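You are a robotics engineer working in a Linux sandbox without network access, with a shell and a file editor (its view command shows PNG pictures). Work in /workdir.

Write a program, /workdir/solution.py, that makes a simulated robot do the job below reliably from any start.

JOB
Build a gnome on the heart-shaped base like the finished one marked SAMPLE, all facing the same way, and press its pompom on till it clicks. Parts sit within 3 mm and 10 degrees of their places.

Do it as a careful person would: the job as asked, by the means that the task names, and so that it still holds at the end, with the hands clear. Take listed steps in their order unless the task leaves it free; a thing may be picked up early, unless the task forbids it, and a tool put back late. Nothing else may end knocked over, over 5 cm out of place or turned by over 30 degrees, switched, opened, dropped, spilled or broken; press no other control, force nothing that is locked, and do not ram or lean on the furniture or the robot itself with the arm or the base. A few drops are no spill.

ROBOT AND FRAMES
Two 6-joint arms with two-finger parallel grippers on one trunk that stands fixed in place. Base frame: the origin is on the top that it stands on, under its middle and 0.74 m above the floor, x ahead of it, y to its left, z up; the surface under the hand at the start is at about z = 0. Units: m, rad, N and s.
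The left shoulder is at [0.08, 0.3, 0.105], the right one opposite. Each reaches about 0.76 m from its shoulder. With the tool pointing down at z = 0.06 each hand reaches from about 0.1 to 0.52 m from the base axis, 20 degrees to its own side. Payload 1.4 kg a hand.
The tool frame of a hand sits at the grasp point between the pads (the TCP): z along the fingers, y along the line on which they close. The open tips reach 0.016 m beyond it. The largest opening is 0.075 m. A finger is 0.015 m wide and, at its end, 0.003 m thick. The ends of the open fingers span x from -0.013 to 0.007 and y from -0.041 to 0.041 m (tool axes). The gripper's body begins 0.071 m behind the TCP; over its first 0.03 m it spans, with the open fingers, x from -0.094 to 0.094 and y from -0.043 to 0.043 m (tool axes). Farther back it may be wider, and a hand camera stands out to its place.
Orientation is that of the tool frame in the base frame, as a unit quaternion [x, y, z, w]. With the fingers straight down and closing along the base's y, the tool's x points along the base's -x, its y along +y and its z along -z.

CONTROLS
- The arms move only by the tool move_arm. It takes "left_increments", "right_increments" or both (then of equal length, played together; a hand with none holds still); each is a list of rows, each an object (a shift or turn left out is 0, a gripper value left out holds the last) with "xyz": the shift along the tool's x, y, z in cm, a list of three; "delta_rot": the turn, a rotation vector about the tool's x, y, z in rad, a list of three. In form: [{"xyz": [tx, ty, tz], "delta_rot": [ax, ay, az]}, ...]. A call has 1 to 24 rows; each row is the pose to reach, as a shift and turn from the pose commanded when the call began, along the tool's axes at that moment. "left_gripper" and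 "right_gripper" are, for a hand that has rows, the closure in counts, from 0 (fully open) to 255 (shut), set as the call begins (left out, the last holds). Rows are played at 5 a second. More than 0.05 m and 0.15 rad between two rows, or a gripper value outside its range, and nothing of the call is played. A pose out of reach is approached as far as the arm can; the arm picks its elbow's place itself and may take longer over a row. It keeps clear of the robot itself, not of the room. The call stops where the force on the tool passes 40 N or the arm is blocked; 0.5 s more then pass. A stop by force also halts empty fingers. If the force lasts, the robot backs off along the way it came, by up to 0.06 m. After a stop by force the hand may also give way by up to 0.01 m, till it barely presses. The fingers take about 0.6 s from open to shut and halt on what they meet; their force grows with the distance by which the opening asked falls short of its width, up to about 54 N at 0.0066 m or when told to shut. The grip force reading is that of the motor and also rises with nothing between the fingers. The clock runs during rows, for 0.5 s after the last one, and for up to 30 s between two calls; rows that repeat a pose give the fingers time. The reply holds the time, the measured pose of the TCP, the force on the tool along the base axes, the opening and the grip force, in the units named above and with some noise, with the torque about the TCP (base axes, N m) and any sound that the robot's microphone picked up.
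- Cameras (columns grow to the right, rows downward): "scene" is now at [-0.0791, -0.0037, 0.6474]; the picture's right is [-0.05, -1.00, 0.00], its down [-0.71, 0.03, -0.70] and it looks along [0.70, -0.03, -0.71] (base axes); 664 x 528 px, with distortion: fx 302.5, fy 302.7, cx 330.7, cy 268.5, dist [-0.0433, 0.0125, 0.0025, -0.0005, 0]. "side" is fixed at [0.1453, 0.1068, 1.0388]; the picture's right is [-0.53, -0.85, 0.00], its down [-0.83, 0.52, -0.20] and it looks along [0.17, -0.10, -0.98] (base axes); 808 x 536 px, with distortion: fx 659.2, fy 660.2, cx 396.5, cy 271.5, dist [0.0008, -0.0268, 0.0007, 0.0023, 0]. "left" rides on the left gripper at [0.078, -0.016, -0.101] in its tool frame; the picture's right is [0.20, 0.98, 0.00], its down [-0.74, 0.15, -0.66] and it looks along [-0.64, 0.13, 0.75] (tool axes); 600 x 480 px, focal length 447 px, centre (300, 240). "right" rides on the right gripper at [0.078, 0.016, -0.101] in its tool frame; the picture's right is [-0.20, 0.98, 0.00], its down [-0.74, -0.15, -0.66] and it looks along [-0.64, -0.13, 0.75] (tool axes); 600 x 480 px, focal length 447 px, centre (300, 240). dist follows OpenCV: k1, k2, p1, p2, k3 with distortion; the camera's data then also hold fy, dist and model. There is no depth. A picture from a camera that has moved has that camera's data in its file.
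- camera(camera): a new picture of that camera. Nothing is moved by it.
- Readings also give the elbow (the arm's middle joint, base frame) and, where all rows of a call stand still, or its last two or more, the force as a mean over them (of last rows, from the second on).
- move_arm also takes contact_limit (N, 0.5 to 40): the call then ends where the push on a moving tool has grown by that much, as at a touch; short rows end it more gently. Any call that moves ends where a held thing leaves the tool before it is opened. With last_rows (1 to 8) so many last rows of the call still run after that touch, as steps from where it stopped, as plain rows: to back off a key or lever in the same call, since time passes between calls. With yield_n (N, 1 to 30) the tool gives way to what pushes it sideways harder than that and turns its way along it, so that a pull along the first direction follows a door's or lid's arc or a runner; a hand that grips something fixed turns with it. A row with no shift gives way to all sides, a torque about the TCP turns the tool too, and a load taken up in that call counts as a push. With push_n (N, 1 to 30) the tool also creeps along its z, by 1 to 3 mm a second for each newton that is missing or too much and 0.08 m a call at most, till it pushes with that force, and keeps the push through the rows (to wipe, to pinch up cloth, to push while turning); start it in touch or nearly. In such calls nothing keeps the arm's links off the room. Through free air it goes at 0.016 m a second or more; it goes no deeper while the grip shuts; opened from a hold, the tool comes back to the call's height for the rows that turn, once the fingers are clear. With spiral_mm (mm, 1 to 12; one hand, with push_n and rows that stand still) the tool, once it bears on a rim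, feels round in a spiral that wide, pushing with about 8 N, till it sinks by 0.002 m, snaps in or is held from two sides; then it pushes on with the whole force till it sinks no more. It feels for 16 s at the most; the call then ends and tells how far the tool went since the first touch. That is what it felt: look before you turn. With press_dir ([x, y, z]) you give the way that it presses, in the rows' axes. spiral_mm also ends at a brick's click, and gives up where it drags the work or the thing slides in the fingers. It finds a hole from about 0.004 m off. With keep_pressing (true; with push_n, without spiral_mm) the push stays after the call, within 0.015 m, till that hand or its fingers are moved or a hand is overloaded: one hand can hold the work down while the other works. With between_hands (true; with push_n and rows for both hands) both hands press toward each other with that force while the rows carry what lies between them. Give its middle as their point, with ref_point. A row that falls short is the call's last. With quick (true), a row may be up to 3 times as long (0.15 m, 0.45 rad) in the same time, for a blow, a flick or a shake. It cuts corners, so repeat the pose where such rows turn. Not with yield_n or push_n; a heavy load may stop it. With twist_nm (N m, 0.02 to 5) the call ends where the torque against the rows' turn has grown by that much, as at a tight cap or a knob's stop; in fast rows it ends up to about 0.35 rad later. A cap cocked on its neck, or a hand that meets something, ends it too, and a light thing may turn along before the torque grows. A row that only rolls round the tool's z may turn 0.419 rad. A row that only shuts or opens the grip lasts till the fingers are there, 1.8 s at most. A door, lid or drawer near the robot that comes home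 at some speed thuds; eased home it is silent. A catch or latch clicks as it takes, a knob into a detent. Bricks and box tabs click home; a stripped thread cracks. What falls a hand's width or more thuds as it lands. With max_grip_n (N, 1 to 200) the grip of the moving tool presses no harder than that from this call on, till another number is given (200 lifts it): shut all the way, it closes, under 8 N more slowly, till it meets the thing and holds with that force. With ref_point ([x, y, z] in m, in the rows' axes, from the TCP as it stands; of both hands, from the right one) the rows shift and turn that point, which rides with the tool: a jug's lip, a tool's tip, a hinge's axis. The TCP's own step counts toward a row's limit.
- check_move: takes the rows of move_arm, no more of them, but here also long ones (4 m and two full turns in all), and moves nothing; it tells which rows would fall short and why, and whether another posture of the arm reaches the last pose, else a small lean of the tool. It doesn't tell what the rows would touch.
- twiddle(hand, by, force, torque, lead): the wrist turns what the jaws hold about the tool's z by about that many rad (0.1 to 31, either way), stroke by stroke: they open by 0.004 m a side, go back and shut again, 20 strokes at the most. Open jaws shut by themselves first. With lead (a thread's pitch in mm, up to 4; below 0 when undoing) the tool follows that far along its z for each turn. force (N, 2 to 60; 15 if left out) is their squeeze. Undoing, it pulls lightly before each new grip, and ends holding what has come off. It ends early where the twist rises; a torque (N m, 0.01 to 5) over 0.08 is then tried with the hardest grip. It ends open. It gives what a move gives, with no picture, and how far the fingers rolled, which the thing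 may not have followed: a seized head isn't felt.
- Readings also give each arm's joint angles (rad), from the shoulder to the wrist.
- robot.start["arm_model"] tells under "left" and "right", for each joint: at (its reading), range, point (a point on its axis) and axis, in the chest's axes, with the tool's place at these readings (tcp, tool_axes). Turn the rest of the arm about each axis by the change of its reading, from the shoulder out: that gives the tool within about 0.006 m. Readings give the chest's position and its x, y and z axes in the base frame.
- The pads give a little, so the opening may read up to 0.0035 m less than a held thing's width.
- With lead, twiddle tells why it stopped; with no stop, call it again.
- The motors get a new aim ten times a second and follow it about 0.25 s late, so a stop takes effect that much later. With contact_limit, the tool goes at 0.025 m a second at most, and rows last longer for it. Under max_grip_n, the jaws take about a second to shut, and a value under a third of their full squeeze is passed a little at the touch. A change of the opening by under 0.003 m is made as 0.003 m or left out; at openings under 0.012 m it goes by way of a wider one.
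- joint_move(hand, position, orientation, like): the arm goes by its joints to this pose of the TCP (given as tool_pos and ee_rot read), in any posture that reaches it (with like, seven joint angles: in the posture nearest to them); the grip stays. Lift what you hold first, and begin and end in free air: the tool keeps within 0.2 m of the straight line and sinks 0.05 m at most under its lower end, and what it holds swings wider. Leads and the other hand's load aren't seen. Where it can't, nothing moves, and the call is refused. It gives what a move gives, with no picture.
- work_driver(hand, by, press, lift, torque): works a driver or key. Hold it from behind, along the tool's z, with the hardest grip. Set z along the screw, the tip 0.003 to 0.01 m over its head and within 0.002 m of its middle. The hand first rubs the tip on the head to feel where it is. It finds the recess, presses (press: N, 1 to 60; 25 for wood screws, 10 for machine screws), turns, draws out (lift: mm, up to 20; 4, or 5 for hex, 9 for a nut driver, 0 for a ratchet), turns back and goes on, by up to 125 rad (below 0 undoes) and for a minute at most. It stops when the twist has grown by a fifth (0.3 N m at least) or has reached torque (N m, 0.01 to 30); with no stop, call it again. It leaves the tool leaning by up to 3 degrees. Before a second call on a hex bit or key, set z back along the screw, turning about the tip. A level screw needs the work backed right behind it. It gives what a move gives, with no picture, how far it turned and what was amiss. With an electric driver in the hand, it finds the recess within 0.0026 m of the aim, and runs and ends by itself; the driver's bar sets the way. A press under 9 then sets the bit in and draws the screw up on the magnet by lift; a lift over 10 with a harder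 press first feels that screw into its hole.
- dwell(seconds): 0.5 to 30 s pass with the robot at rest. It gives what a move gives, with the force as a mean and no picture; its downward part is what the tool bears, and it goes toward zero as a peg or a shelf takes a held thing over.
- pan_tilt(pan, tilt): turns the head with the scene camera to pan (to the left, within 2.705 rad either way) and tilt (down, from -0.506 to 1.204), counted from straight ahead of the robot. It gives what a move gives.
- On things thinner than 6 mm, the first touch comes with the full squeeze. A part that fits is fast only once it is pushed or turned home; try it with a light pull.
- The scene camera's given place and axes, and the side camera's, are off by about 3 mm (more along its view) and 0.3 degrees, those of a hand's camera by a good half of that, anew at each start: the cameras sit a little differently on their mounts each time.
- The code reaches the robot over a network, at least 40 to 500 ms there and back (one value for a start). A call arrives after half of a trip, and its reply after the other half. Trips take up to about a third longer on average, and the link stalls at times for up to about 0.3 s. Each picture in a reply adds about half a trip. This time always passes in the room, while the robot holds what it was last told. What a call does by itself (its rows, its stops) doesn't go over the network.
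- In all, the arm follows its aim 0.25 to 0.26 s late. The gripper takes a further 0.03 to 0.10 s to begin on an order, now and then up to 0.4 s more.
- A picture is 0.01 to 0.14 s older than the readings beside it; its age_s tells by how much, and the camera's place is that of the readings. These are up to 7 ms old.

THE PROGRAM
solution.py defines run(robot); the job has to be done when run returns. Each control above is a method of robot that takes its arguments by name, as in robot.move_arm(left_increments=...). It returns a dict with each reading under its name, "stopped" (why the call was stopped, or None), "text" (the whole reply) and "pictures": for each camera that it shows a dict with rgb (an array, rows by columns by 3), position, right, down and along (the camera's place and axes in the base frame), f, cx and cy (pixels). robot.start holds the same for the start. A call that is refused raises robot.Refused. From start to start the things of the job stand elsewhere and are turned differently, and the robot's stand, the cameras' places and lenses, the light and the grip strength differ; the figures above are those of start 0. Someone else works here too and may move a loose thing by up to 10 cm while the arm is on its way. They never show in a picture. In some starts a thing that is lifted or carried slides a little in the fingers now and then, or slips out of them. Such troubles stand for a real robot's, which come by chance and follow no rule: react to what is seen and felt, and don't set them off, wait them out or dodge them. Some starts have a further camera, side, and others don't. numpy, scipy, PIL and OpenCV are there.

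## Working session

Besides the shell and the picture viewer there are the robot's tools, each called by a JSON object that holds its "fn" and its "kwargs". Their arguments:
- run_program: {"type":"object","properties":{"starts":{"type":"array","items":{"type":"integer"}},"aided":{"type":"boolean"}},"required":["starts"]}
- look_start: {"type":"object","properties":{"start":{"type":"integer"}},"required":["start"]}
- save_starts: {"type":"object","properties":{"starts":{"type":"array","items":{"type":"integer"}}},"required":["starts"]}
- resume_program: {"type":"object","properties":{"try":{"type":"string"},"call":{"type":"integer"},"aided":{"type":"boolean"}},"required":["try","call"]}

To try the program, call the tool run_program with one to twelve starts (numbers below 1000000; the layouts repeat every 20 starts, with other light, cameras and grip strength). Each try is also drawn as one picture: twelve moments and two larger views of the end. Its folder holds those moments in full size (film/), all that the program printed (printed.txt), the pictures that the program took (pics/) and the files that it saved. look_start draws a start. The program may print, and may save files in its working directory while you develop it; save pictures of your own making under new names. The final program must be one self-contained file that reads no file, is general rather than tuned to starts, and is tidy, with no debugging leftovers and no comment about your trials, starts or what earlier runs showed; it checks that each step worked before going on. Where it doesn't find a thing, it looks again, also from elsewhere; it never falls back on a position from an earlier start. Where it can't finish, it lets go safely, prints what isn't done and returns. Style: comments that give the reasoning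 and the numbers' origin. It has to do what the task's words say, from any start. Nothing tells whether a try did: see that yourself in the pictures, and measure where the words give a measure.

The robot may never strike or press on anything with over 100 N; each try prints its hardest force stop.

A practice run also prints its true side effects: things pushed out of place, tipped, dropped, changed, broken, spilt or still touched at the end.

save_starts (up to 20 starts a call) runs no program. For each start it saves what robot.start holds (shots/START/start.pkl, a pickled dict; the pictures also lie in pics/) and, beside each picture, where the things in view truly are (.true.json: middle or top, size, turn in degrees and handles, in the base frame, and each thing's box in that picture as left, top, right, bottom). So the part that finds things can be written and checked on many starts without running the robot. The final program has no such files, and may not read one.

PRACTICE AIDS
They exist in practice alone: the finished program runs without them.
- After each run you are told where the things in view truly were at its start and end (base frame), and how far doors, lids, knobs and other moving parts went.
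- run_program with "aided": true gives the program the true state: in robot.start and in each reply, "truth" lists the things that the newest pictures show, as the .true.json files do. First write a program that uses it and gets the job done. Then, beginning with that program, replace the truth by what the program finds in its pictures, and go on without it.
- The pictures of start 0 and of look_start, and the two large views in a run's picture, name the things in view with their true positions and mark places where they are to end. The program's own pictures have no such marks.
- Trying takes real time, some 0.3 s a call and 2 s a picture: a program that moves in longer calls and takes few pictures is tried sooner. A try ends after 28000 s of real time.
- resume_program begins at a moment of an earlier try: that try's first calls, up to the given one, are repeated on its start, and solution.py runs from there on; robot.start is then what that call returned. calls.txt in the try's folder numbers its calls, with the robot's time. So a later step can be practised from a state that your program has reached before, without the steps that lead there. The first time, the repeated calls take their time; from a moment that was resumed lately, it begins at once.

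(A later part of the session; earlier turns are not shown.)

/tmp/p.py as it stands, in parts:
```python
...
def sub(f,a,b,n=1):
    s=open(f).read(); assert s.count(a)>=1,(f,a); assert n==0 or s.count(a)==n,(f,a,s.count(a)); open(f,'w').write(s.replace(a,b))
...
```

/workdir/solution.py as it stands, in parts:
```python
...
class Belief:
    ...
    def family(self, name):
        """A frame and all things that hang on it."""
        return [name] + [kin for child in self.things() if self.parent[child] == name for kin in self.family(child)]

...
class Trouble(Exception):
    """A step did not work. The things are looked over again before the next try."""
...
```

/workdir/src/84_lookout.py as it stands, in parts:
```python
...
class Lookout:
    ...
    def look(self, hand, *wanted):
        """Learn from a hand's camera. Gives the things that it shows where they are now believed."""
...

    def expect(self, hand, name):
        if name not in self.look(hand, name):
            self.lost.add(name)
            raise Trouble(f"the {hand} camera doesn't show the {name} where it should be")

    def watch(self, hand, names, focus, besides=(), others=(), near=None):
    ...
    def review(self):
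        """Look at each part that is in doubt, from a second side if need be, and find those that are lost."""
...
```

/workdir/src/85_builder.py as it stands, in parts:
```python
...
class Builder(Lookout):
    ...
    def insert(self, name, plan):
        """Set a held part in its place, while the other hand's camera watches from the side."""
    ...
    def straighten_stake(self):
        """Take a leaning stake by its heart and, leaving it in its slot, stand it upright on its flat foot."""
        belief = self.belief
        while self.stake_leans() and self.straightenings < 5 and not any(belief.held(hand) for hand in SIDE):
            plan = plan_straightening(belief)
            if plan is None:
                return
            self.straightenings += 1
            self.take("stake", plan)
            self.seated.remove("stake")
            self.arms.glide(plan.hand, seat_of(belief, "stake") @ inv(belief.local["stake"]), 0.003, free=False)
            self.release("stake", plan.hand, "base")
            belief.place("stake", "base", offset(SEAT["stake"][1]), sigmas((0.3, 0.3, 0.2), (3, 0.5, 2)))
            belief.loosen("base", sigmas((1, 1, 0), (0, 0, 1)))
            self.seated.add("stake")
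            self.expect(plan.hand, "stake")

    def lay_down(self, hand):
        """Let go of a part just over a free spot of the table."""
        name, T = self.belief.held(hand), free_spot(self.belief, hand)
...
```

```bash
cd /workdir && cat src/55_belief.py
```

```text
# ---------------------------------------------------------------- belief

def sigmas(shift, turn):
    """Six standard deviations of a twist from millimetres and degrees, one or three of each."""
    return np.r_[np.broadcast_to(shift, 3) * MM, np.broadcast_to(turn, 3) * DEG]


def read_joints(reply, hand):
    """The joints read in steps of 1.5 mrad. The tool's pose, told to 0.1 mm and 2 mrad, refines them."""
    q = np.delete(reply[hand + "_joint angles"], 2)
    told = pose(Rotation.from_quat(reply[hand + "_ee_rot"]).as_matrix(), reply[hand + "_tool_pos"])
    scale = 0.0005 / sigmas(0.07, 0.035)
    J = scale[:, None] * jacobian(hand, q)
    return q + np.linalg.solve(J.T @ J + np.eye(6), J.T @ (scale * twist_to(told, forward(hand, q))))


class Belief:
    """One Kalman filter over the errors of both arms, the cameras' mounts and the poses of all things.

    The readings are millimetres and degrees off, while the fits have play of under a millimetre.
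    Every picture ties its camera to what it shows, so that the filter learns the arms as they work.
    Cameras and things are frames that hang on a parent: the room (None), a hand or another thing.
    """

    # What the model of an arm leaves unexplained: it changes gradually with the posture, or at once under a load.
    WOBBLE = sigmas((0.35, 0.35, 0.5), 0.09)
    JOLT = sigmas(2, 0.5)

    def __init__(self, start):
        self.P, self.slot, self.terms, self.parent, self.local = np.zeros((0, 0)), {}, {}, {}, {}
        self.q, self.opening, self.slack, self.views = {}, {}, {}, {}
        # The left wall, and postures that an arm has failed to reach.
        self.wall, self.barred = NEAREST_WALL, []
        # Parts that have been lost, the poses in which they last were, and the evidence on each spin that is in doubt.
        self.fallen, self.last_known, self.spins = set(), {}, {}
        for hand in SIDE:
            # Six offsets of the joints, the sag of the four loaded ones, and the backlash of the first.
            # Together they come to the 2 to 6 degrees by which the robot's fingertips are said to be off.
            self.add_terms(hand, np.r_[np.array([1.5, 1.5, 1.5, 2, 2, 4]) * DEG, [0.07] * 4, 0.07 * DEG])
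            self.terms[hand][10] = 0.14 * DEG
            self.add_terms(hand + " foot", sigmas((4, 4, 1.5), (0.6, 0.7, 0.01)))
            self.add_terms(hand + " wobble", self.WOBBLE)
            self.q[hand], self.slack[hand] = read_joints(start, hand), 0.0
            self.opening[hand] = start[hand + "_gripper_width"]
            mount = inv(forward(hand, self.q[hand])) @ Picture(start["pictures"][hand]).told
            self.place(hand + " camera", hand, mount, sigmas(2, 0.2))
            self.place(hand + " fingers", hand, pose(), sigmas(0.05, 0.02))

    def reserve(self, name, sigma):
        if name not in self.slot:
            self.slot[name] = slice(len(self.P), len(self.P) + len(sigma))
            self.P = np.pad(self.P, (0, len(sigma)))
        own = self.slot[name]
        self.P[own, :] = self.P[:, own] = 0
        self.P[own, own] = np.diag(sigma ** 2)

    def add_terms(self, name, sigma):
        self.reserve(name, sigma)
        self.terms[name] = np.zeros(len(sigma))

    def place(self, name, parent, local, sigma):
        self.reserve(name, sigma)
        self.parent[name], self.local[name] = parent, local

    def remove(self, name):
        if name in self.local:
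            self.last_known[name] = self.pose(name)
            del self.local[name]
        self.spins.pop(name, None)
        self.parent[name] = None

    def suspect(self, name):
        """Doubt a part's spin. To begin with, those that leave it as upright as it now seems are a little likelier."""
        self.spins[name] = np.array([3 * spin[2, 2] for spin in SPINS[name]])

    def respin(self, name, spin):
        del self.spins[name]
        self.local[name] = self.local[name] @ spin
        self.loosen(name, sigmas(1, 4))

    def loosen(self, name, sigma):
        """Allow that a frame has moved by this much, along its parent's axes."""
        self.P[self.slot[name], self.slot[name]] += np.diag(sigma ** 2)

    def fade(self, name, kept, sigma):
        """Keep a share of what is known about errors that change by chance."""
        self.P[self.slot[name], :] *= kept
        self.P[:, self.slot[name]] *= kept
        self.terms[name] *= kept
        self.loosen(name, sigma * np.sqrt(1 - kept ** 2))

    def family(self, name):
        """A frame and all things that hang on it."""
        return [name] + [kin for child in self.things() if self.parent[child] == name for kin in self.family(child)]

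    def supposing(self, poses={}, postures={}, parent=None):
        """A belief for planning, with things put elsewhere, in the room or in a hand, or arms in other postures."""
        other = copy(self)
        other.local, other.q = {**self.local, **poses}, {**self.q, **postures}
        other.parent = {**self.parent, **dict.fromkeys(poses, parent)}
        return other

    def things(self):
        return [name for name in MODELS if name in self.local]

    def held(self, hand):
        return next((name for name in self.things() if self.parent[name] == hand), None)

    def width(self, hand):
        """Of what a hand grips: the pads give 1.2 mm."""
        return self.opening[hand] + 0.0012

    def root(self, name):
        """The hand that carries a frame, or None."""
        return name if name is None or name in SIDE else self.root(self.parent[name])

    def moved(self, hand, postures):
        """Take an arm's way to a new reading."""
        way = np.diff(np.vstack([self.q[hand], postures]), axis=0)
        # The first link trails its motor by the gear's backlash, which some 4 mrad take up.
        for step in way[:, 0]:
            self.slack[hand] = np.clip(self.slack[hand] - step / 0.002, -1, 1)
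        length = norm(way, 1).sum()
        self.fade(hand + " wobble", np.exp(-length / 0.8) * (1 - min(0.15, length / 0.04)), self.WOBBLE)
        self.q[hand] = postures[-1]

    def joint_rates(self, hand, q):
        return np.c_[np.eye(6), np.diag(weight_levers(hand, q))[:, 1:5], self.slack[hand] * np.eye(6)[0]]

    def foot_rates(self, hand, q):
        return carry(forward(hand, q)[:3, 3] - arm_foot(hand))

    def stray(self, hand, q):
        return self.foot_rates(hand, q) @ self.terms[hand + " foot"] + self.terms[hand + " wobble"]

    def tool_at(self, hand, q):
        """Where the tool truly is when the joints read q."""
        return nudged(forward(hand, q + self.joint_rates(hand, q) @ self.terms[hand]), self.stray(hand, q))

    def joints_for(self, hand, T, margin=None):
        """What the joints read when the tool truly is at T."""
        q = inverse(hand, T)
        for _ in range(2):
            true = inverse(hand, nudged(T, -self.stray(hand, q)), margin)
            if true is None:
                return None
            q = true - self.joint_rates(hand, q) @ self.terms[hand]
        within = margin is None or (np.all(q > JOINT_MIN + margin) and np.all(q < JOINT_MAX - margin))
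        return q if within else None

    def pose(self, name):
        if name is None:
            return pose()
        if name in SIDE:
            return self.tool_at(name, self.q[name])
        return self.pose(self.parent[name]) @ self.local[name]

    def joint_effects(self, hand, name):
        """The twist of a hand, or of what it holds, for a turn of each joint."""
        true = self.q[hand] + self.joint_rates(hand, self.q[hand]) @ self.terms[hand]
        return carry(self.pose(name)[:3, 3] - self.pose(hand)[:3, 3]) @ jacobian(hand, true)

    def rates(self, name):
        """How a frame's twist in the room depends on the errors."""
        J = np.zeros((6, len(self.P)))
        if name in SIDE:
            J[:, self.slot[name]] = jacobian(name, self.q[name]) @ self.joint_rates(name, self.q[name])
            J[:, self.slot[name + " foot"]] = self.foot_rates(name, self.q[name])
            J[:, self.slot[name + " wobble"]] = np.eye(6)
        elif name is not None:
            R = self.pose(self.parent[name])[:3, :3]
            J = carry(R @ self.local[name][:3, 3]) @ self.rates(self.parent[name])
            J[:, self.slot[name]] += both(R)
        return J

    def rates_from(self, name, other):
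        """The same for a frame's twist as another frame sees it, still along the room's axes."""
        return self.rates(name) - carry(self.pose(name)[:3, 3] - self.pose(other)[:3, 3]) @ self.rates(other)

    def doubt(self, name, other):
        H = self.rates_from(name, other)
        return H @ self.P @ H.T

    def sight(self, name, camera, T, sigma):
        """Put a thing where a camera shows it: it shares that camera's errors, besides its own `sigma`."""
        self.place(name, camera, inv(self.pose(camera)) @ T, np.zeros(6))
        self.hang(name, None)
        # It stands on something level, so an error of the camera moves it along the line of sight instead.
        ray = T[:3, 3] - self.pose(camera)[:3, 3]
        change = np.eye(len(self.P))
        change[self.slot[name], self.slot[name]] = np.diag([1, 1, 1, 0, 0, 1.0])
        change[self.slot[name], self.slot[name].start + 2] -= np.r_[ray / ray[2], 0, 0, 0]
        self.P = change @ self.P @ change.T
        self.loosen(name, sigma)

    def stand(self, name, height, sigma):
        """Let a thing in the room come to stand upright on something level, give or take `sigma`."""
        T, own = self.pose(name), self.slot[name]
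        self.local[name] = standing(T[0, 3], T[1, 3], height, yaw_of(T))
        known = slice(own.start + 2, own.start + 5)
        self.P[known, :] = self.P[:, known] = 0
        self.loosen(name, sigma)

    def hang(self, name, parent):
        """Give a frame another parent without moving it."""
        change = np.eye(len(self.P))
        change[self.slot[name]] = both(self.pose(parent)[:3, :3].T) @ self.rates_from(name, parent)
        self.P = change @ self.P @ change.T
        self.parent[name], self.local[name] = parent, inv(self.pose(parent)) @ self.pose(name)

    def view_bias(self, name, camera, points, f):
        """Name and rates of the error that a thing's fit has in one view, from flaws of its model and the light.

        It stays while the view does, so that looking twice tells what has changed but makes nothing surer.
        """
        key, T, eye = f"{name} from {camera}", self.pose(name), self.pose(camera)
        middle, view = points.mean(0), put(inv(T), eye[:3, 3])
        ray = middle - eye[:3, 3]
        if key not in self.terms:
            self.add_terms(key, np.ones(6))
        self.fade(key, np.exp(-norm(view - self.views.get(key, view)) / (0.3 * norm(ray))), np.ones(6))
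        self.views[key] = view
        # Edges are some 0.3 pixels off. That tells little on place and roll, more on distance and lean.
        error = np.hypot(0.3 * norm(ray) / f, 0.08 * MM)
        angle = error / np.sqrt(points.var(0).sum())
        right = unit(np.cross(eye[:3, 1], ray))
        axes = np.c_[right, np.cross(unit(ray), right), unit(ray)]
        sizes = np.diag([error, error, 1.3 * angle * norm(ray), 2.5 * angle, 2.5 * angle, angle])
        return key, carry(T[:3, 3] - middle) @ both(axes) @ sizes

    def absorb(self, H, match, noise):
        PH = self.P @ H.T
        gain = PH @ np.linalg.inv(np.eye(6) + match.information @ (H @ PH + noise))
        step = gain @ match.evidence
        self.P -= gain @ match.information @ PH.T
        self.P = (self.P + self.P.T) / 2
        for key in self.terms:
            self.terms[key] += step[self.slot[key]]
        for key in self.local:
            self.local[key] = nudged(self.local[key], step[self.slot[key]])

    def model(self, name):
        if name in MODELS:
            return (PLAIN if name in self.spins else MODELS)[name]
        return hand_model(round(self.opening[name.split()[0]], 4))

    def screens(self, *but):
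        """All that may hide something. An edge close beside a finger is left out too, lest it be mistaken."""
        return ([(self.model(name), self.pose(name), 0.2 * MM) for name in self.things() if name not in but]
                + [(self.model(name), self.pose(name), 1.2 * MM)
                   for name in ("left fingers", "right fingers") if name not in but])

    def see(self, picture, camera, name, moved_by=None):
        """Fit a frame's model to a picture and learn from it. Gives the merit of the fit: 0 if there is none.

        If it does not fit where it should be, it may have moved by the standard deviations `moved_by`.
        """
        eye, model, screens, family = self.pose(camera), self.model(name), self.screens(name), self.family(name)
        points = outline(picture, eye, model, self.pose(name), screens)[0]
        if len(points) < 8:
            return 0
        key, bias = self.view_bias(name, camera, points, picture.f)
        H = self.rates_from(name, camera)
        H[:, self.slot[key]] = bias
        noise = 0.4 ** 2 * bias @ bias.T
        T, doubt, share = nudged(self.pose(name), bias @ self.terms[key]), H @ self.P @ H.T + noise, 0

        def guide(doubt):
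            # A bare outline is easily mistaken; together with all that stands on the thing it is not.
            whole = [piece.moved(inv(self.pose(name)) @ self.pose(kin)) for kin in family for piece in MODELS[kin]]
            return Match(picture, eye, whole, T, doubt, self.screens(*family)).twist

        def fit(doubt):
            return Match(picture, eye, model, T, doubt, screens, guide if family[1:] else None)

        # Between a true fit's quality of 0.8 and chance's 0.3, one under 0.62 is doubted and one under 0.45 refused.
        match = fit(doubt)
        if match.in_view and moved_by is not None and (match.quality < 0.62 or match.surprise > 14):
            # The thing may have moved, or an arm between it and the camera, unless this picture has just placed that.
            arms = ({self.root(name)} ^ {self.root(camera)}) - picture.tied - {None}
            loose = {name: moved_by, **{hand + " wobble": self.JOLT for hand in arms}}
            extra = sum(H[:, self.slot[key]] * sigma ** 2 @ H[:, self.slot[key]].T for key, sigma in loose.items())
            wider = fit(doubt + extra)
            to_beat = max(0.5, match.quality + (0.1 if match.surprise < 14 else -0.02))
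            if wider.quality > to_beat and wider.surprise < 20:
                # No more is given up of what is known than the picture calls for.
                shares = (0, 0.04, 0.08, 0.16, 0.3, 0.6)
                share = next((s for s in shares if wider.solve(doubt + s ** 2 * extra)[1] < 8), 1)
                for key, sigma in loose.items():
                    self.loosen(key, share * sigma)
                match = wider
        if match.quality < 0.45 or match.surprise > 30:
            return 0
        self.absorb(H, match, noise)
        picture.tied |= {self.root(name)} ^ {self.root(camera)}
        return (match.quality - 0.3) * (1 - 0.3 * share) / 0.5

    def see_all(self, picture, camera, leeways, wanted):
        """Learn from all things near a camera, and give those that fit.

        What is fitted first corrects the camera, and so narrows the search for the rest.
        If they then fit badly, the first may have been mistaken, and another is tried as the first.
        """
        eye, trials = self.pose(camera), []
        shown = {name: len(outline(picture, eye, self.model(name), self.pose(name), self.screens(name), 6)[0])
                 for name in leeways if norm(self.pose(name)[:3, 3] - eye[:3, 3]) < 0.45}
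        weights = {name: np.sqrt(count) * (2 if name in wanted else 1)
                   for name, count in shown.items() if count > (3 if name in wanted else 15)}
        order = sorted(weights, key=lambda name: -weights[name])
        for first in order[:3]:
            trial, picture.tied = deepcopy(self), set()
            merits = {name: trial.see(picture, camera, name, leeways[name]) for name in sorted(order, key=first.__ne__)}
            score = sum(weights[name] * merits[name] for name in order) / sum(weights.values())
            trials.append((score - 0.03 * len(trials), trial, {name for name in order if merits[name]}))
            if score > 0.75:
                break
        _, trial, seen = max(trials, key=lambda trial: trial[0], default=(0, self, set()))
        self.__dict__ = trial.__dict__
        return seen
```

```bash
cd /workdir && ls runs | tail -30; cat runs/063_start228/printed.txt; cat dev/final.py dev/mk.py dev/s_lean2.py
```

```text
057_start210
057_start211
057_start212
057_start213
057_start214
057_start215
057_start216
057_start217
057_start218
057_start219
058_start55
059_start55
060_start60
061_start60
062_start80
062_start83
062_start85
062_start93
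062_start95
062_start98
063_start220
063_start221
063_start222
063_start223
063_start224
063_start225
063_start226
063_start227
063_start228
063_start229
The gnome is built and its pompom has clicked.
Not done: the stake still leans in its slot.
import glob
s=''.join(open(f).read() for f in sorted(glob.glob('src/*.py'))); compile(s,'s','exec'); open('solution.py','w').write(s)
# mk.py [run call] [extra.py]: build solution.py with the harness
import sys,glob,pickle,base64
a=sys.argv[1:]; s=''.join(open(f).read() for f in sorted(glob.glob('src/[0-8]*.py')))+open('dev/hook.py').read()
if a and a[0][0].isdigit():
    D=pickle.load(open(glob.glob(f'runs/{a[0]}*/dbg.pkl')[0],'rb')); s+=f'STATE={base64.b64encode(D["ckpt"][int(a[1])])!r}; CALL0={a[1]}\n'; a=a[2:]
for f in a: s+=open(f).read()
open('solution.py','w').write(s); compile(s,'s','exec')
# leave the stake leaning on purpose, then let the program straighten it
def script(b,tag,name,a):
    B,A=b.belief,b.arms
    for k in range(ROUNDS):
        try:
            if k:
                plan=plan_straightening(B); hand=plan.hand; b.take('stake',plan); b.seated.discard('stake'); lean=np.r_[0,0,0,(-1)**k*3*DEG,0,0]
                A.glide(hand,B.pose('base')@nudged(offset(SEAT['stake'][1]),lean)@inv(B.local['stake']),0.003,free=False); b.release('stake',hand,'base')
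                B.place('stake','base',nudged(offset(SEAT['stake'][1]),lean),sigmas((0.3,0.3,0.2),(3,0.5,2))); B.loosen('base',sigmas((1,1,0),(0,0,1))); b.seated.add('stake'); b.expect(hand,'stake')
            t0='%.1f/%s'%(tilt_of(B.local['stake'])/DEG,truth_of('stake')['tilt'] if SPY.pic else -1); b.straightenings=0; b.straighten_stake()
            g=truth_of('base')
            say('== RESULT from',t0,'tries',b.straightenings,'seen %.1f'%(tilt_of(B.local['stake'])/DEG),'true',truth_of('stake')['tilt'],g and (g['centre'][:2],g['yaw']))
        except Trouble: b.withdraw(); b.seated.add('stake')
    b.straightenings=0; say('== END',b.build())
ROUNDS=12
```

```bash
cd /workdir && cat dev/p.py dev/hook.py dev/t66.py; grep -n "def plan_straightening" -A32 src/80_plans.py; grep -n "LOBE_GRIPS" -B3 -A8 src/80_plans.py | head -60
```

```text
import re
def sub(f,a,b,n=1):
    s=open(f).read(); assert s.count(a)>=1,(f,a); assert n==0 or s.count(a)==n,(f,a,s.count(a)); open(f,'w').write(s.replace(a,b))
def between(f,a,b,new):
    s=open(f).read(); i=s.index(a); j=s.index(b,i) if b else len(s); open(f,'w').write(s[:i]+new+s[j:])
# ---- development harness
import pickle, traceback, time, base64, zlib
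np.set_printoptions(precision=1,suppress=True,linewidth=200,floatmode='fixed')
NAMES={'base':'gnome base','shoes':'gnome shoe block','body':'gnome body','beard':'gnome beard','nose':'gnome nose','hat':'gnome hat','stake':'heart stake','pompom':'pink pompom','sample':'sample gnome','beard board':'beard board','hat board':'hat board'}
class Spy:
    def __init__(s,robot): s.r=robot; s.start=robot.start; s.Refused=robot.Refused; s.n=CALL0; s.last=None; s.pic=None; s.t=0
    def __getattr__(s,k):
        def f(**a):
            s.n+=1; r=getattr(s.r,k)(**a); s.last=r; s.t=r.get('clock',s.t)
            if k=='move_arm': MOVES.append((s.n,a,{x:y for x,y in r.items() if x not in('pictures','truth','text')}))
            if k=='camera': PICS.append(s.n); s.pic=(s.n,{x:y for x,y in r['pictures'][a['camera']].items() if x!='rgb'},r.get('truth'))
            if 'out of reach' in r.get('text',''): say('!! stop',[l[-150:] for l in r['text'].split('\n') if 'reach' in l])
            if r.get('stopped') or r.get('heard'): say('!!',r.get('stopped') or '',r.get('heard') or '')
            return r
        return f
MOVES=[]; LOOKS=[]; PICS=[]; LINES=[]; SEEN=[]; CALL0=0; STATE=None; CKPT={}; DEPTH=[0]
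def say(*a): LINES.append('%3d %4.0f '%(SPY.n,SPY.t)+' '.join(str(x) for x in a))
_absorb=Belief.absorb; _see=Belief.see
def absorb(s,H,m,n): s._m=m; _absorb(s,H,m,n)
def see(s,pic,cam,name,moved_by=None):
    s._m=None; s._w=0; r=_see(s,pic,cam,name,moved_by); m=s._m; w=s._w; del s._m,s._w
    s.__dict__.setdefault('_seen',[]).append(f"{name.replace(' fingers','F').replace(' board','B')}:"+(f'{m.quality:.2f}/{m.count}/{m.surprise:.0f}'+(f'!{w:.1f}' if w else '') if r else 'X')); NSEE[0]+=1
    return r
NSEE=[0]; BEFORE=[None]
def seen(B):
    o=B.__dict__.pop('_seen',[]); o+=['(retried)']*(NSEE[0]>len(o)); NSEE[0]=0; return o
_loosen=Belief.loosen
def loosen(s,n,sg):
    if n in s.local and hasattr(s,'_w'): s._w=sg[0]*1000
    _loosen(s,n,sg)
Belief.loosen=loosen; Belief.absorb=absorb; Belief.see=see
def snap(b): return dict(belief=copy(b.belief).__dict__,goal=b.arms.goal,command=b.arms.command,lag={h:l.__dict__ for h,l in b.arms.lag.items()},rest={k:v for k,v in b.__dict__.items() if k not in('robot','belief','arms','latest','picture','first_colours')})
def held_miss(b):
    B=b.belief; o=''
    for n in SEAT:
        if n in B.local and B.parent[n] in SIDE and SEAT[n][0] in B.local:
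            S=seat_of(B,n); e=twist_to(B.pose(n),S)
            if norm(e[:2])<.02: o+=f' [{n} xy {(S[:3,:3].T@e[:3])[:2]*1000} z {e[2]*1000:.1f} (entry{(e[2]-HANDLING[n].entry)*1000:+.1f}) rot {S[:3,:3].T@e[3:]/DEG}]'
    return o
def wrapm(cls,name,before=None,after=None):
    f=getattr(cls,name)
    def g(s,*a,**k):
        if before: before(s,*a,**k)
        r=f(s,*a,**k)
        if after: after(s,r,*a,**k)
        return r
    setattr(cls,name,g)
def logged(b,cam):
    B=b.belief; LOOKS.append(dict(n=SPY.pic[0],data=SPY.pic[1],truth=SPY.pic[2],cam=cam,eye=B.pose(cam+' camera'),poses={n:B.pose(n) for n in B.things()+['left fingers','right fingers']},opening=dict(B.opening),q=dict(B.q)))
def b_look(b,hand,*w): BEFORE[0]=pickle.dumps(('look',w,[],snap(b)))
def a_look(b,r,hand,*w):
    logged(b,hand); S=seen(b.belief); say('look',hand[0],'MISSING' if set(w)-r-{'stray'} and len(w)==1 else '',*S,held_miss(b))
    if set(w)-r or SPY.n<14 or any(x in ' '.join(S) for x in(':X','!2','!4','!3','retried')): LOOKS[-1]['before']=zlib.compress(BEFORE[0])
def a_survey(b,r,*a): logged(b,'scene'); say('survey','wall %.3f'%b.belief.wall,*seen(b.belief),' '.join('%s:%d,%d,%d/%d'%(n.replace(' board','B'),*np.round(b.belief.pose(n)[:3,3]*1000),round(yaw_of(b.belief.pose(n))/DEG)) for n in b.belief.things()))
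def a_send(A,r,hand,postures,way=None,free=True,**o):
    MOVES[-1][2].update(goal=postures[-1],way=way,lag=A.lag[hand].values.copy()); B=A.belief; e=twist_to(forward(hand,B.q[hand]),forward(hand,postures[-1]))
    MOVES[-1][2].update(off=twist_to(forward(hand,B.q[hand]),forward(hand,A.command[hand])),free=free)
    say('  move',hand[0],len(postures) if way is None else ''.join('-.+'[int(w)+1] for w in way),'at',np.round(B.pose(hand)[:3,3]*1000).astype(int),'err',e[:3]*1000,'F',A.reply[hand+'_wrist_force'],'w %.1f'%(B.opening[hand]*1000),held_miss(BUILDER))
def told(b,name,plan):
    R=plan.grip.pose[:3,:3]; W=b.belief.pose(name)[:3,:3]@R
    return '%s %s cost %.1f w %.0f az %.0f pitch %.0f (world pitch %.0f) turn %s'%(name,plan.hand,plan.cost,plan.grip.width*1000,wrap(np.arctan2(R[1,2],R[0,2])-np.pi/2)/DEG,np.arccos(-R[2,2])/DEG,np.arccos(-W[2,2])/DEG,plan.turn and round(plan.turn/DEG))
def truth_of(name):
    for t in (lambda x:x.get('things',[]) if isinstance(x,dict) else x or [])(SPY.pic[2]):
        if t.get('name')==NAMES[name]: return t
def versus(b,name):
    t=truth_of(name); B=b.belief; o=''
    if name in B.local:
        T=B.pose(name); P=np.vstack([p.points for p in MODELS[name]]); o='at %s tilt %.0f yaw %.0f'%(np.round(put(T,(P.min(0)+P.max(0))/2)*1000).astype(int),tilt_of(T)/DEG,yaw_of(T)/DEG)+' SPIN?'*(name in B.spins)
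    return o+(' true %s tilt %s'%(np.round(np.array(t['centre'])*1000).astype(int),t['tilt']) if t else '')
def ckpt(tag):
    def f(b,name=None,*a): CKPT[SPY.n]=zlib.compress(pickle.dumps((tag,name,[],snap(b)))); say('== CKPT',tag,name)
    return f
def b_ident(b,name,origin,spot,poses,*a):
    if SPY.pic[1]['f']<400: logged(b,'scene')
    t=truth_of(name); say('== identify',name,np.round(spot*1000).astype(int),t and t['centre'])
_hil=how_it_lies; _ls=likeliest_spin
def how_it_lies(B,name,o,spot,views,poses):
    t=time.time(); r=_hil(B,name,o,spot,views,poses); say('== lies q %.2f %.0fs'%(r[0],time.time()-t)); LOOKS[-1]['poses'][name]=r[1][-1]; LOOKS[-1]['lies']=(o,spot,poses,r); return r
def likeliest_spin(name,ev): r=_ls(name,ev); say('== spin margin %.1f best %.1f turn %.0f'%(r[1],ev.max(),norm(turn_of(r[0][:3,:3]))/DEG)); return r
wrapm(Builder,'look',b_look,a_look); wrapm(Builder,'survey',after=a_survey); wrapm(Arms,'play',after=a_send)
wrapm(Builder,'take',before=lambda b,n,p:say('== take',told(b,n,p))); wrapm(Builder,'hand_over',before=lambda b,n,p:(ckpt('handover')(b,n),say('== hand over',told(b,n,p))),after=lambda b,r,n,p:say('== handed',versus(b,n)))
wrapm(Builder,'identify',b_ident,lambda b,r,n,*a:say('== identified',r,versus(b,n))); wrapm(Builder,'examine',ckpt('examine'),lambda b,r,n:say('== examined',versus(b,n)))
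wrapm(Builder,'insert',before=ckpt('insert'),after=lambda b,r,n,p:say('== set',n)); wrapm(Builder,'fetch',before=ckpt('fetch')); wrapm(Builder,'find',before=ckpt('find')); wrapm(Builder,'lay_down',before=lambda b,h:say('== lay down',h))
_ti=Trouble.__init__
def ti(s,*a): _ti(s,*a); say('TROUBLE',*a)
Trouble.__init__=ti
_work=Builder.work
def work(b):
    try: return _work(b)
    except Trouble: raise
    except Exception: say('Traceback',tb()); raise
Builder.work=work
def tb(): return ' | '.join(l.strip() for l in traceback.format_exc().split('\n') if '^' not in l and '~' not in l and 'in g' not in l and 'r=f(' not in l)[-500:]
def restore(blob):
    tag,name,a,S=pickle.loads(zlib.decompress(base64.b64decode(blob))); b=Builder.__new__(Builder); b.robot=SPY
    b.belief=Belief.__new__(Belief); b.belief.views={}; b.belief.wall=.6; b.belief.barred=[]; b.belief.fallen=set(); b.belief.last_known={n:np.eye(4) for n in SEAT}; b.belief.spins={}; b.belief.__dict__.update(S['belief']); b.arms=Arms.__new__(Arms); b.arms.__dict__.update(robot=SPY,belief=b.belief,reply=SPY.start,goal=S['goal'],command=S['command'],lag={h:Lag(h) for h in SIDE}); [b.arms.lag[h].__dict__.update(S['lag'][h] if 'hand' in S['lag'][h] else dict(way=S['lag'][h]['way'])) for h in SIDE]
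    b.__dict__.update(dict(vain_searches=0,first_colours={},unsure=set(),ways_out={},straightenings=0),**S['rest']); b.arms.clicked=False; v=Picture(dict(rgb=np.zeros((480,600,3),np.uint8),f=447,cx=300,cy=240,right=[1,0,0],down=[0,1,0],along=[0,0,1],position=[0,0,0])); b.latest=dict(left=v,right=v)
    return b,tag,name,a
def script(b,tag,name,a):
    r=b.build(); say('== END',r)
    if r: b.leave()
def run(robot):
    global SPY,BUILDER
    SPY=Spy(robot); np.seterr(all='ignore')
    try:
        if STATE: BUILDER,*rest=restore(STATE)
        else: BUILDER,rest=Builder(SPY),(None,None,None)
        script(BUILDER,*rest)
    except Exception: say('Traceback',' | '.join(l.strip() for l in traceback.format_exc().split('\n') if '^' not in l and '~' not in l and 'in g' not in l and 'r=f(' not in l)[-500:])
    finally:
        open('log.txt','w').write('\n'.join(LINES)+'\n'); pickle.dump(dict(moves=MOVES,start={x:y for x,y in robot.start.items() if x not in('pictures','truth','text')},pics=PICS,looks=LOOKS,ckpt=CKPT),open('dbg.pkl','wb'))
        print('\n'.join(l for l in LINES if 'TROUBLE' in l or 'Traceback' in l or 'END' in l or 'stopped' in l)[-700:])
import pickle,glob,sys,re
import numpy as np
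np.set_printoptions(precision=1,suppress=True,floatmode='fixed')
from scipy.spatial.transform import Rotation as Ro
def tr(l,n):
    t=l['truth'] or []
    for x in (t.get('things',[]) if isinstance(t,dict) else t):
        if x['name']==n: return x
def bel(l):
    P=l['poses']
    if 'stake' not in P: return None
    T=np.linalg.inv(P['base'])@P['stake']; foot=T[:3,3]*1e3-[52,32,7]; top=(T@[0,0,.089,1])[:3]*1e3-[52,32,96]
    return 'foot y %+.1f z %+.1f grip y %+.1f lean %+.1f'%(foot[1],foot[2],top[1],np.degrees(np.arcsin(T[1,2])))
def true(l):
    s,b=tr(l,'heart stake'),tr(l,'gnome base')
    if not s: return '-'
    if not b: return 't%d'%s['tilt']
    a=np.radians(b['yaw']); d=np.array(s['centre'][:2])-b['centre'][:2]; v=(-np.sin(a)*d[0]+np.cos(a)*d[1])*1e3-30.2
    return 't%d(%+.0f)'%(s['tilt'],v)
for pat in sys.argv[1:]:
  for d in sorted(glob.glob(f'runs/{pat}*')):
    try: log=open(d+'/log.txt').read(); D=pickle.load(open(d+'/dbg.pkl','rb'))
    except Exception as e: continue
    m=re.search(r'^ *(\d+) +\d+ == set stake',log,re.M)
    if not m: continue
    n=int(m.group(1)); L=[l for l in D['looks'] if l['cam']!='scene']
    i=max(k for k,l in enumerate(L) if l['n']<=n)
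    seq=[true(l) for l in L[i-3:]]; seq=[s for s in seq if s!='-']
    ts=[s.split('(')[0] for s in seq]; ts=[t for k,t in enumerate(ts) if k==0 or ts[k-1]!=t]
    print(d[5:].replace('start',''),'|held',bel(L[i-2]),true(L[i-2]),'|after',bel(L[i])[-9:],true(L[i]),'|end',bel(L[-1])[-9:],' '.join(ts))
182:def plan_straightening(belief):
183-    """The best hand and grip for the stake in its slot, both as it leans and as it is to stand; or None."""
184-    plans = []
185-    for hand, grip in product(SIDE, HANDLING["stake"].grips + LOBE_GRIPS):
186-        opening = opening_for(grip.width, BESIDE_GNOME)
187-        rooms = [Room(belief.supposing({"stake": T}, {OTHER[hand]: parked(OTHER[hand])}), hand, opening)
188-                 for T in (belief.pose("stake"), seat_of(belief, "stake"))]
189-        plans.append(Plan(grip.cost + max(taking_cost(room, "stake", grip, UP) for room in rooms), hand, grip, opening))
190-    return cheapest(plans)
191-
192-
193-# ---------------------------------------------------------------- turning the base
194-
195-def sweep_of(start, shift, turn, count):
196-    """Poses of the base while it is shifted and turned evenly."""
197-    return [nudged(start, np.r_[shift, 0, 0, 0, turn] * share) for share in np.linspace(0, 1, count)]
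198-
199-
200-def plate_clearance(belief, poses):
201-    rim = np.vstack([put(T, level(mirrored(HEART), z) * MM) for T in poses for z in (10, 20)])
202-    return min(piece.distance(put(inv(belief.pose(name)), rim)).min() for name in belief.things()
203-               if name not in belief.family("base") and belief.root(name) is None
204-               for piece in MODELS[name] if isinstance(piece, Solid))
205-
206-
207-def plan_turn(belief, shift, turn):
208-    """The best hand and grip on the post for shifting and turning the base, or None."""
209-    plans, opening = [], opening_for(POST_GRIPS[0].width)
210-    poses = sweep_of(belief.pose("base"), shift, turn, 5)
211-    for hand in [hand for hand in SIDE if not belief.held(hand)]:
212-        alone = belief.supposing(postures={OTHER[hand]: parked(OTHER[hand])})
213-        for grip in POST_GRIPS:
214-            columns = [column(belief, hand, T @ grip.pose, (0, 0.03)) for T in poses]
34-}
35-POST_GRIPS = grips(9, 118, (0, 90, 180, 270) * 3, (36, 28, 44, 52), axis=POST)[:16]
36-# Once the hat is on, the gripper has room at the stake only from the side, pinching the heart's outer lobe.
37:LOBE_GRIPS = grips(4.2, 89, (90,), (30, 22, 38, 14, 46), axis=(17, 0))
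38-# The stake's heart stands 16 mm from the gnome, so the jaws open only this much wider than their grip there.
39-BESIDE_GNOME = 0.011
40-
41-# A step of handling. `away` is the way from the grip to where the hand comes from, along the part's axes.
42-# `turn` is that of the part on its seat, or of the base; `meeting` the posture of a hand that hands over.
43-Plan = namedtuple("Plan", "cost hand grip opening away turn meeting", defaults=(UP, None, None))
44-
45-# A part is carried, and an empty hand comes in, this far above where it would touch.
--
182-def plan_straightening(belief):
183-    """The best hand and grip for the stake in its slot, both as it leans and as it is to stand; or None."""
184-    plans = []
185:    for hand, grip in product(SIDE, HANDLING["stake"].grips + LOBE_GRIPS):
186-        opening = opening_for(grip.width, BESIDE_GNOME)
187-        rooms = [Room(belief.supposing({"stake": T}, {OTHER[hand]: parked(OTHER[hand])}), hand, opening)
188-                 for T in (belief.pose("stake"), seat_of(belief, "stake"))]
189-        plans.append(Plan(grip.cost + max(taking_cost(room, "stake", grip, UP) for room in rooms), hand, grip, opening))
190-    return cheapest(plans)
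191-
192-
193-# ---------------------------------------------------------------- turning the base
```

```bash
cd /workdir && sed -n 255,420p runs/063_start228/calls.txt | cut -c1-130; ls runs/063_start228/pics | wc -l
```

```text
255 404.2 s move_arm
256 405.7 s move_arm
257 408.1 s move_arm
258 410.1 s move_arm
259 410.3 s camera
260 416.1 s move_arm
261 422.9 s move_arm
262 424.2 s move_arm
263 424.3 s camera
264 424.9 s camera
265 426.4 s move_arm
266 426.5 s camera
267 427.0 s camera
268 428.6 s move_arm
269 428.8 s camera
270 429.1 s camera
271 431.0 s move_arm
272 432.4 s move_arm
273 432.5 s camera
274 433.2 s camera
275 434.9 s move_arm
276 435.9 s move_arm
277 436.1 s camera
278 436.7 s camera
279 438.4 s move_arm
280 440.0 s move_arm
281 440.1 s camera
282 440.5 s camera
283 443.9 s move_arm
284 444.0 s camera
285 446.9 s move_arm
286 447.0 s camera
287 449.8 s move_arm
288 451.6 s move_arm
289 452.7 s move_arm
290 458.2 s move_arm
291 459.4 s move_arm
292 461.1 s move_arm
293 466.7 s move_arm
294 468.4 s move_arm
295 468.5 s camera
296 468.8 s camera
297 475.9 s move_arm
298 478.1 s move_arm
299 478.2 s camera
300 483.7 s move_arm
301 483.9 s camera
302 510.7 s move_arm
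303 510.8 s camera
304 544.3 s move_arm
305 544.4 s camera
306 548.4 s move_arm
307 548.5 s camera
308 551.5 s move_arm
309 553.1 s move_arm
310 554.8 s move_arm
311 560.3 s move_arm
312 561.9 s move_arm
313 562.0 s camera
314 562.3 s camera
315 569.5 s move_arm
316 571.7 s move_arm
317 571.8 s camera
318 577.3 s move_arm
319 577.4 s camera
320 602.8 s move_arm
321 602.9 s camera
322 636.4 s move_arm
323 636.5 s camera
324 640.4 s move_arm
325 640.5 s camera
326 643.6 s move_arm
327 645.5 s move_arm
328 647.1 s move_arm
329 652.6 s move_arm
330 654.2 s move_arm
331 654.4 s camera
332 654.7 s camera
333 661.9 s move_arm
334 664.1 s move_arm
335 664.2 s camera
336 669.9 s move_arm
337 670.0 s camera
338 697.4 s move_arm
339 697.5 s camera
340 731.0 s move_arm
341 731.1 s camera
342 735.1 s move_arm
343 735.2 s camera
344 738.4 s move_arm
345 740.2 s move_arm
346 741.9 s move_arm
347 747.4 s move_arm
348 749.0 s move_arm
349 749.2 s camera
350 749.5 s camera
351 756.6 s move_arm
352 759.1 s move_arm
353 759.2 s camera
354 764.0 s move_arm
355 764.1 s camera
356 792.5 s move_arm
357 793.4 s move_arm
358 793.5 s camera
359 825.2 s move_arm
360 825.3 s camera
361 828.5 s move_arm
362 828.6 s camera
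363 831.9 s move_arm
364 833.8 s move_arm
365 835.4 s move_arm
366 841.0 s move_arm
367 842.6 s move_arm
368 842.7 s camera
369 843.0 s camera
370 850.2 s move_arm
371 852.7 s move_arm
372 852.8 s camera
373 857.6 s move_arm
374 857.7 s camera
375 885.5 s move_arm
376 886.3 s move_arm
377 886.5 s camera
378 921.3 s move_arm
379 927.4 s move_arm
380 931.0 s move_arm
381 931.1 s camera
382 932.9 s move_arm
383 933.0 s camera
384 934.7 s move_arm
385 934.8 s camera
386 936.3 s move_arm
387 936.4 s camera
388 937.9 s move_arm
389 939.1 s move_arm
390 940.2 s move_arm
391 941.2 s move_arm
392 943.6 s move_arm
393 945.5 s move_arm
394 945.6 s camera
395 949.4 s move_arm
396 955.5 s move_arm
397 955.6 s camera
398 955.9 s camera
399 957.7 s move_arm
400 957.9 s camera
401 958.1 s camera
402 960.5 s move_arm
403 960.6 s camera
404 960.9 s camera
405 962.8 s move_arm
406 963.0 s camera
407 963.2 s camera
408 964.5 s move_arm
409 964.7 s camera
410 965.0 s camera
411 966.8 s move_arm
412 968.2 s move_arm
413 969.6 s move_arm
414 971.1 s move_arm
415 972.7 s move_arm
416 972.8 s camera
417 973.1 s camera
418 975.4 s move_arm
419 975.5 s camera
420 981.1 s move_arm
352
```

```bash
cd /workdir && cat dev/cs.py; python3 dev/cs.py /tmp/a.png 500 063_start228:284 063_start228:286 063_start228:299 063_start228:301 063_start228:303 063_start228:305 063_start228:307 063_start228:323 063_start228:325 2>&1 | tail -3; ls runs/063_start228/pics | sed -n 150,200p | tr '\n' ' '
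```

```text
# contact sheet: cs.py out w run:pic ...
import sys,glob,os
from PIL import Image, ImageDraw
out,w=sys.argv[1],int(sys.argv[2]); ims=[]
for a in sys.argv[3:]:
    run,n=a.split(':'); p=glob.glob(f'runs/{run}/pics/{n}*.png')[0]
    im=Image.open(p).convert('RGB').resize((w,int(w*.8))); ImageDraw.Draw(im).text((4,4),run[-3:]+' '+os.path.basename(p)[:-4],fill=(255,255,0)); ims.append(im)
cols=min(5,len(ims)); S=Image.new('RGB',(cols*w,-(-len(ims)//cols)*int(w*.8)))
for i,im in enumerate(ims): S.paste(im,((i%cols)*w,(i//cols)*int(w*.8)))
S.save(out)
    run,n=a.split(':'); p=glob.glob(f'runs/{run}/pics/{n}*.png')[0]
                          ~~~~~~~~~~~~~~~~~~~~~~~~~~~~~~~~~~~~~~^^^
IndexError: list index out of range
202_left.png 204_left.json 204_left.png 210_left.json 210_left.png 214_left.json 214_left.png 215_right.json 215_right.png 217_left.json 217_left.png 218_right.json 218_right.png 221_left.json 221_left.png 222_right.json 222_right.png 224_left.json 224_left.png 225_right.json 225_right.png 226_left.json 226_left.png 227_right.json 227_right.png 231_left.json 231_left.png 232_right.json 232_right.png 235_right.json 235_right.png 238_right.json 238_right.png 240_right.json 240_right.png 242_right.json 242_right.png 247_right.json 247_right.png 252_right.json 252_right.png 253_left.json 253_left.png 255_right.json 255_right.png 256_left.json 256_left.png 263_right.json 263_right.png 264_left.json 264_left.png 
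```

```bash
cd /workdir && ls runs/063_start228/pics | grep png | sed -n 95,135p | tr '\n' ' '; python3 dev/cs.py /tmp/a.png 400 063_start228:283 063_start228:285 063_start228:298 063_start228:300 063_start228:302 063_start228:304 063_start228:306 063_start228:322 063_start228:324 063_start228:342 2>&1 | tail -3
```

```text
252_right.png 253_left.png 255_right.png 256_left.png 263_right.png 264_left.png 266_right.png 267_left.png 269_right.png 270_left.png 276_right.png 277_left.png 284_right.png 286_right.png 288_right.png 290_right.png 295_right.png 300_right.png 301_left.png 303_right.png 304_left.png 306_right.png 307_left.png 310_right.png 311_left.png 314_right.png 315_left.png 319_right.png 320_left.png 322_right.png 324_right.png 334_scene.png 335_scene.png 338_right.png 340_right.png 343_right.png 346_right.png 348_right.png 354_scene.png 355_scene.png 358_right.png     run,n=a.split(':'); p=glob.glob(f'runs/{run}/pics/{n}*.png')[0]
                          ~~~~~~~~~~~~~~~~~~~~~~~~~~~~~~~~~~~~~~^^^
IndexError: list index out of range
```

```bash
cd /workdir && python3 dev/cs.py /tmp/a.png 400 063_start228:319 063_start228:320 063_start228:322 063_start228:324 063_start228:334 063_start228:338 063_start228:340 063_start228:343 063_start228:346 063_start228:348 2>&1 | tail -3
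```

```text
(no output)
```

View /tmp/a.png

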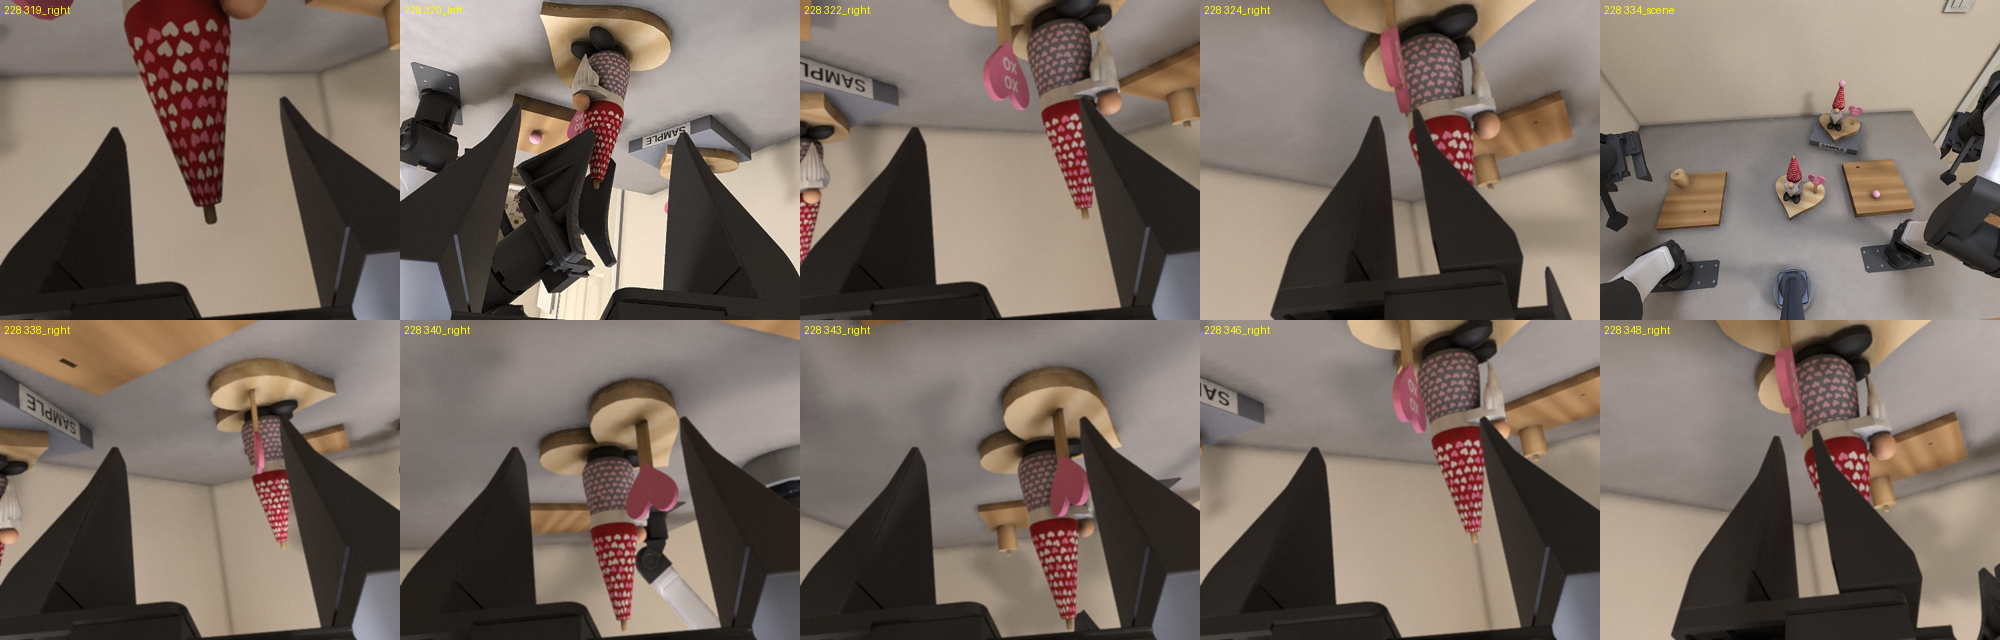

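```bash
cd /workdir && python3 - <<'E'
import sys; sys.path.insert(0,'dev')
from p import *
sub('src/84_lookout.py','''    def expect(self, hand, name):
        if name not in self.look(hand, name):
''','''    def expect(self, hand, name):
        # A seated part may hardly stand out from the gnome behind it, but is where the gnome is.
        witnesses = self.belief.family("base") if name in self.seated else [name]
        if not self.look(hand, name).intersection(witnesses):
''')
sub('src/85_builder.py','''            self.seated.add("stake")
            self.expect(plan.hand, "stake")
''','''            self.seated.add("stake")
            self.unsure.add("stake")
            self.look(plan.hand, "stake")
            self.review()
''')
E
python3 dev/mk.py 049_start60 400 dev/s_lean2.py && sed -i 's/^ROUNDS=12/ROUNDS=6/' solution.py && tail -3 solution.py; cat dev/ev.sh
```

```text
        except Trouble: b.withdraw(); b.seated.add('stake')
    b.straightenings=0; say('== END',b.build())
ROUNDS=6
#!/bin/bash
# ev.sh run [from] : events
for d in runs/$1*; do echo "# $d"; awk -v a=${2:-0} '$1>=a' $d/log.txt | grep '==\|TROUBLE\|!! stop\|Traceback\|MISSING' | grep -v 'CKPT insert\|CKPT fetch' | sed 's/== //; s/  */ /g; s/\[ /[/g; s/rightF:[^ ]* //;s/leftF:[^ ]* //' | cut -c1-${W:-130}; done
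```

```bash
cd /workdir && python3 - <<'E'
import sys; sys.path.insert(0,'dev')
from p import *
sub('src/85_builder.py','''            self.look(plan.hand, "stake")
            self.review()
''','''            self.look(plan.hand, "stake")
            self.review()
            if "stake" not in self.seated:
                raise Trouble("the stake has left its slot")
''')
E
python3 dev/mk.py 049_start60 400 dev/s_lean2.py && sed -i 's/^ROUNDS=12/ROUNDS=6/' solution.py
```

```text
(no output)
```

{"fn": "resume_program", "kwargs": {"try": "049_start60", "call": 400, "aided": true}}

```text
refused: try: one of 062_start93, 062_start95, 063_start227, 063_start229, 063_start221, 063_start223, 063_start220, 063_start225, 063_start224, 063_start226, 063_start222, 063_start228
```

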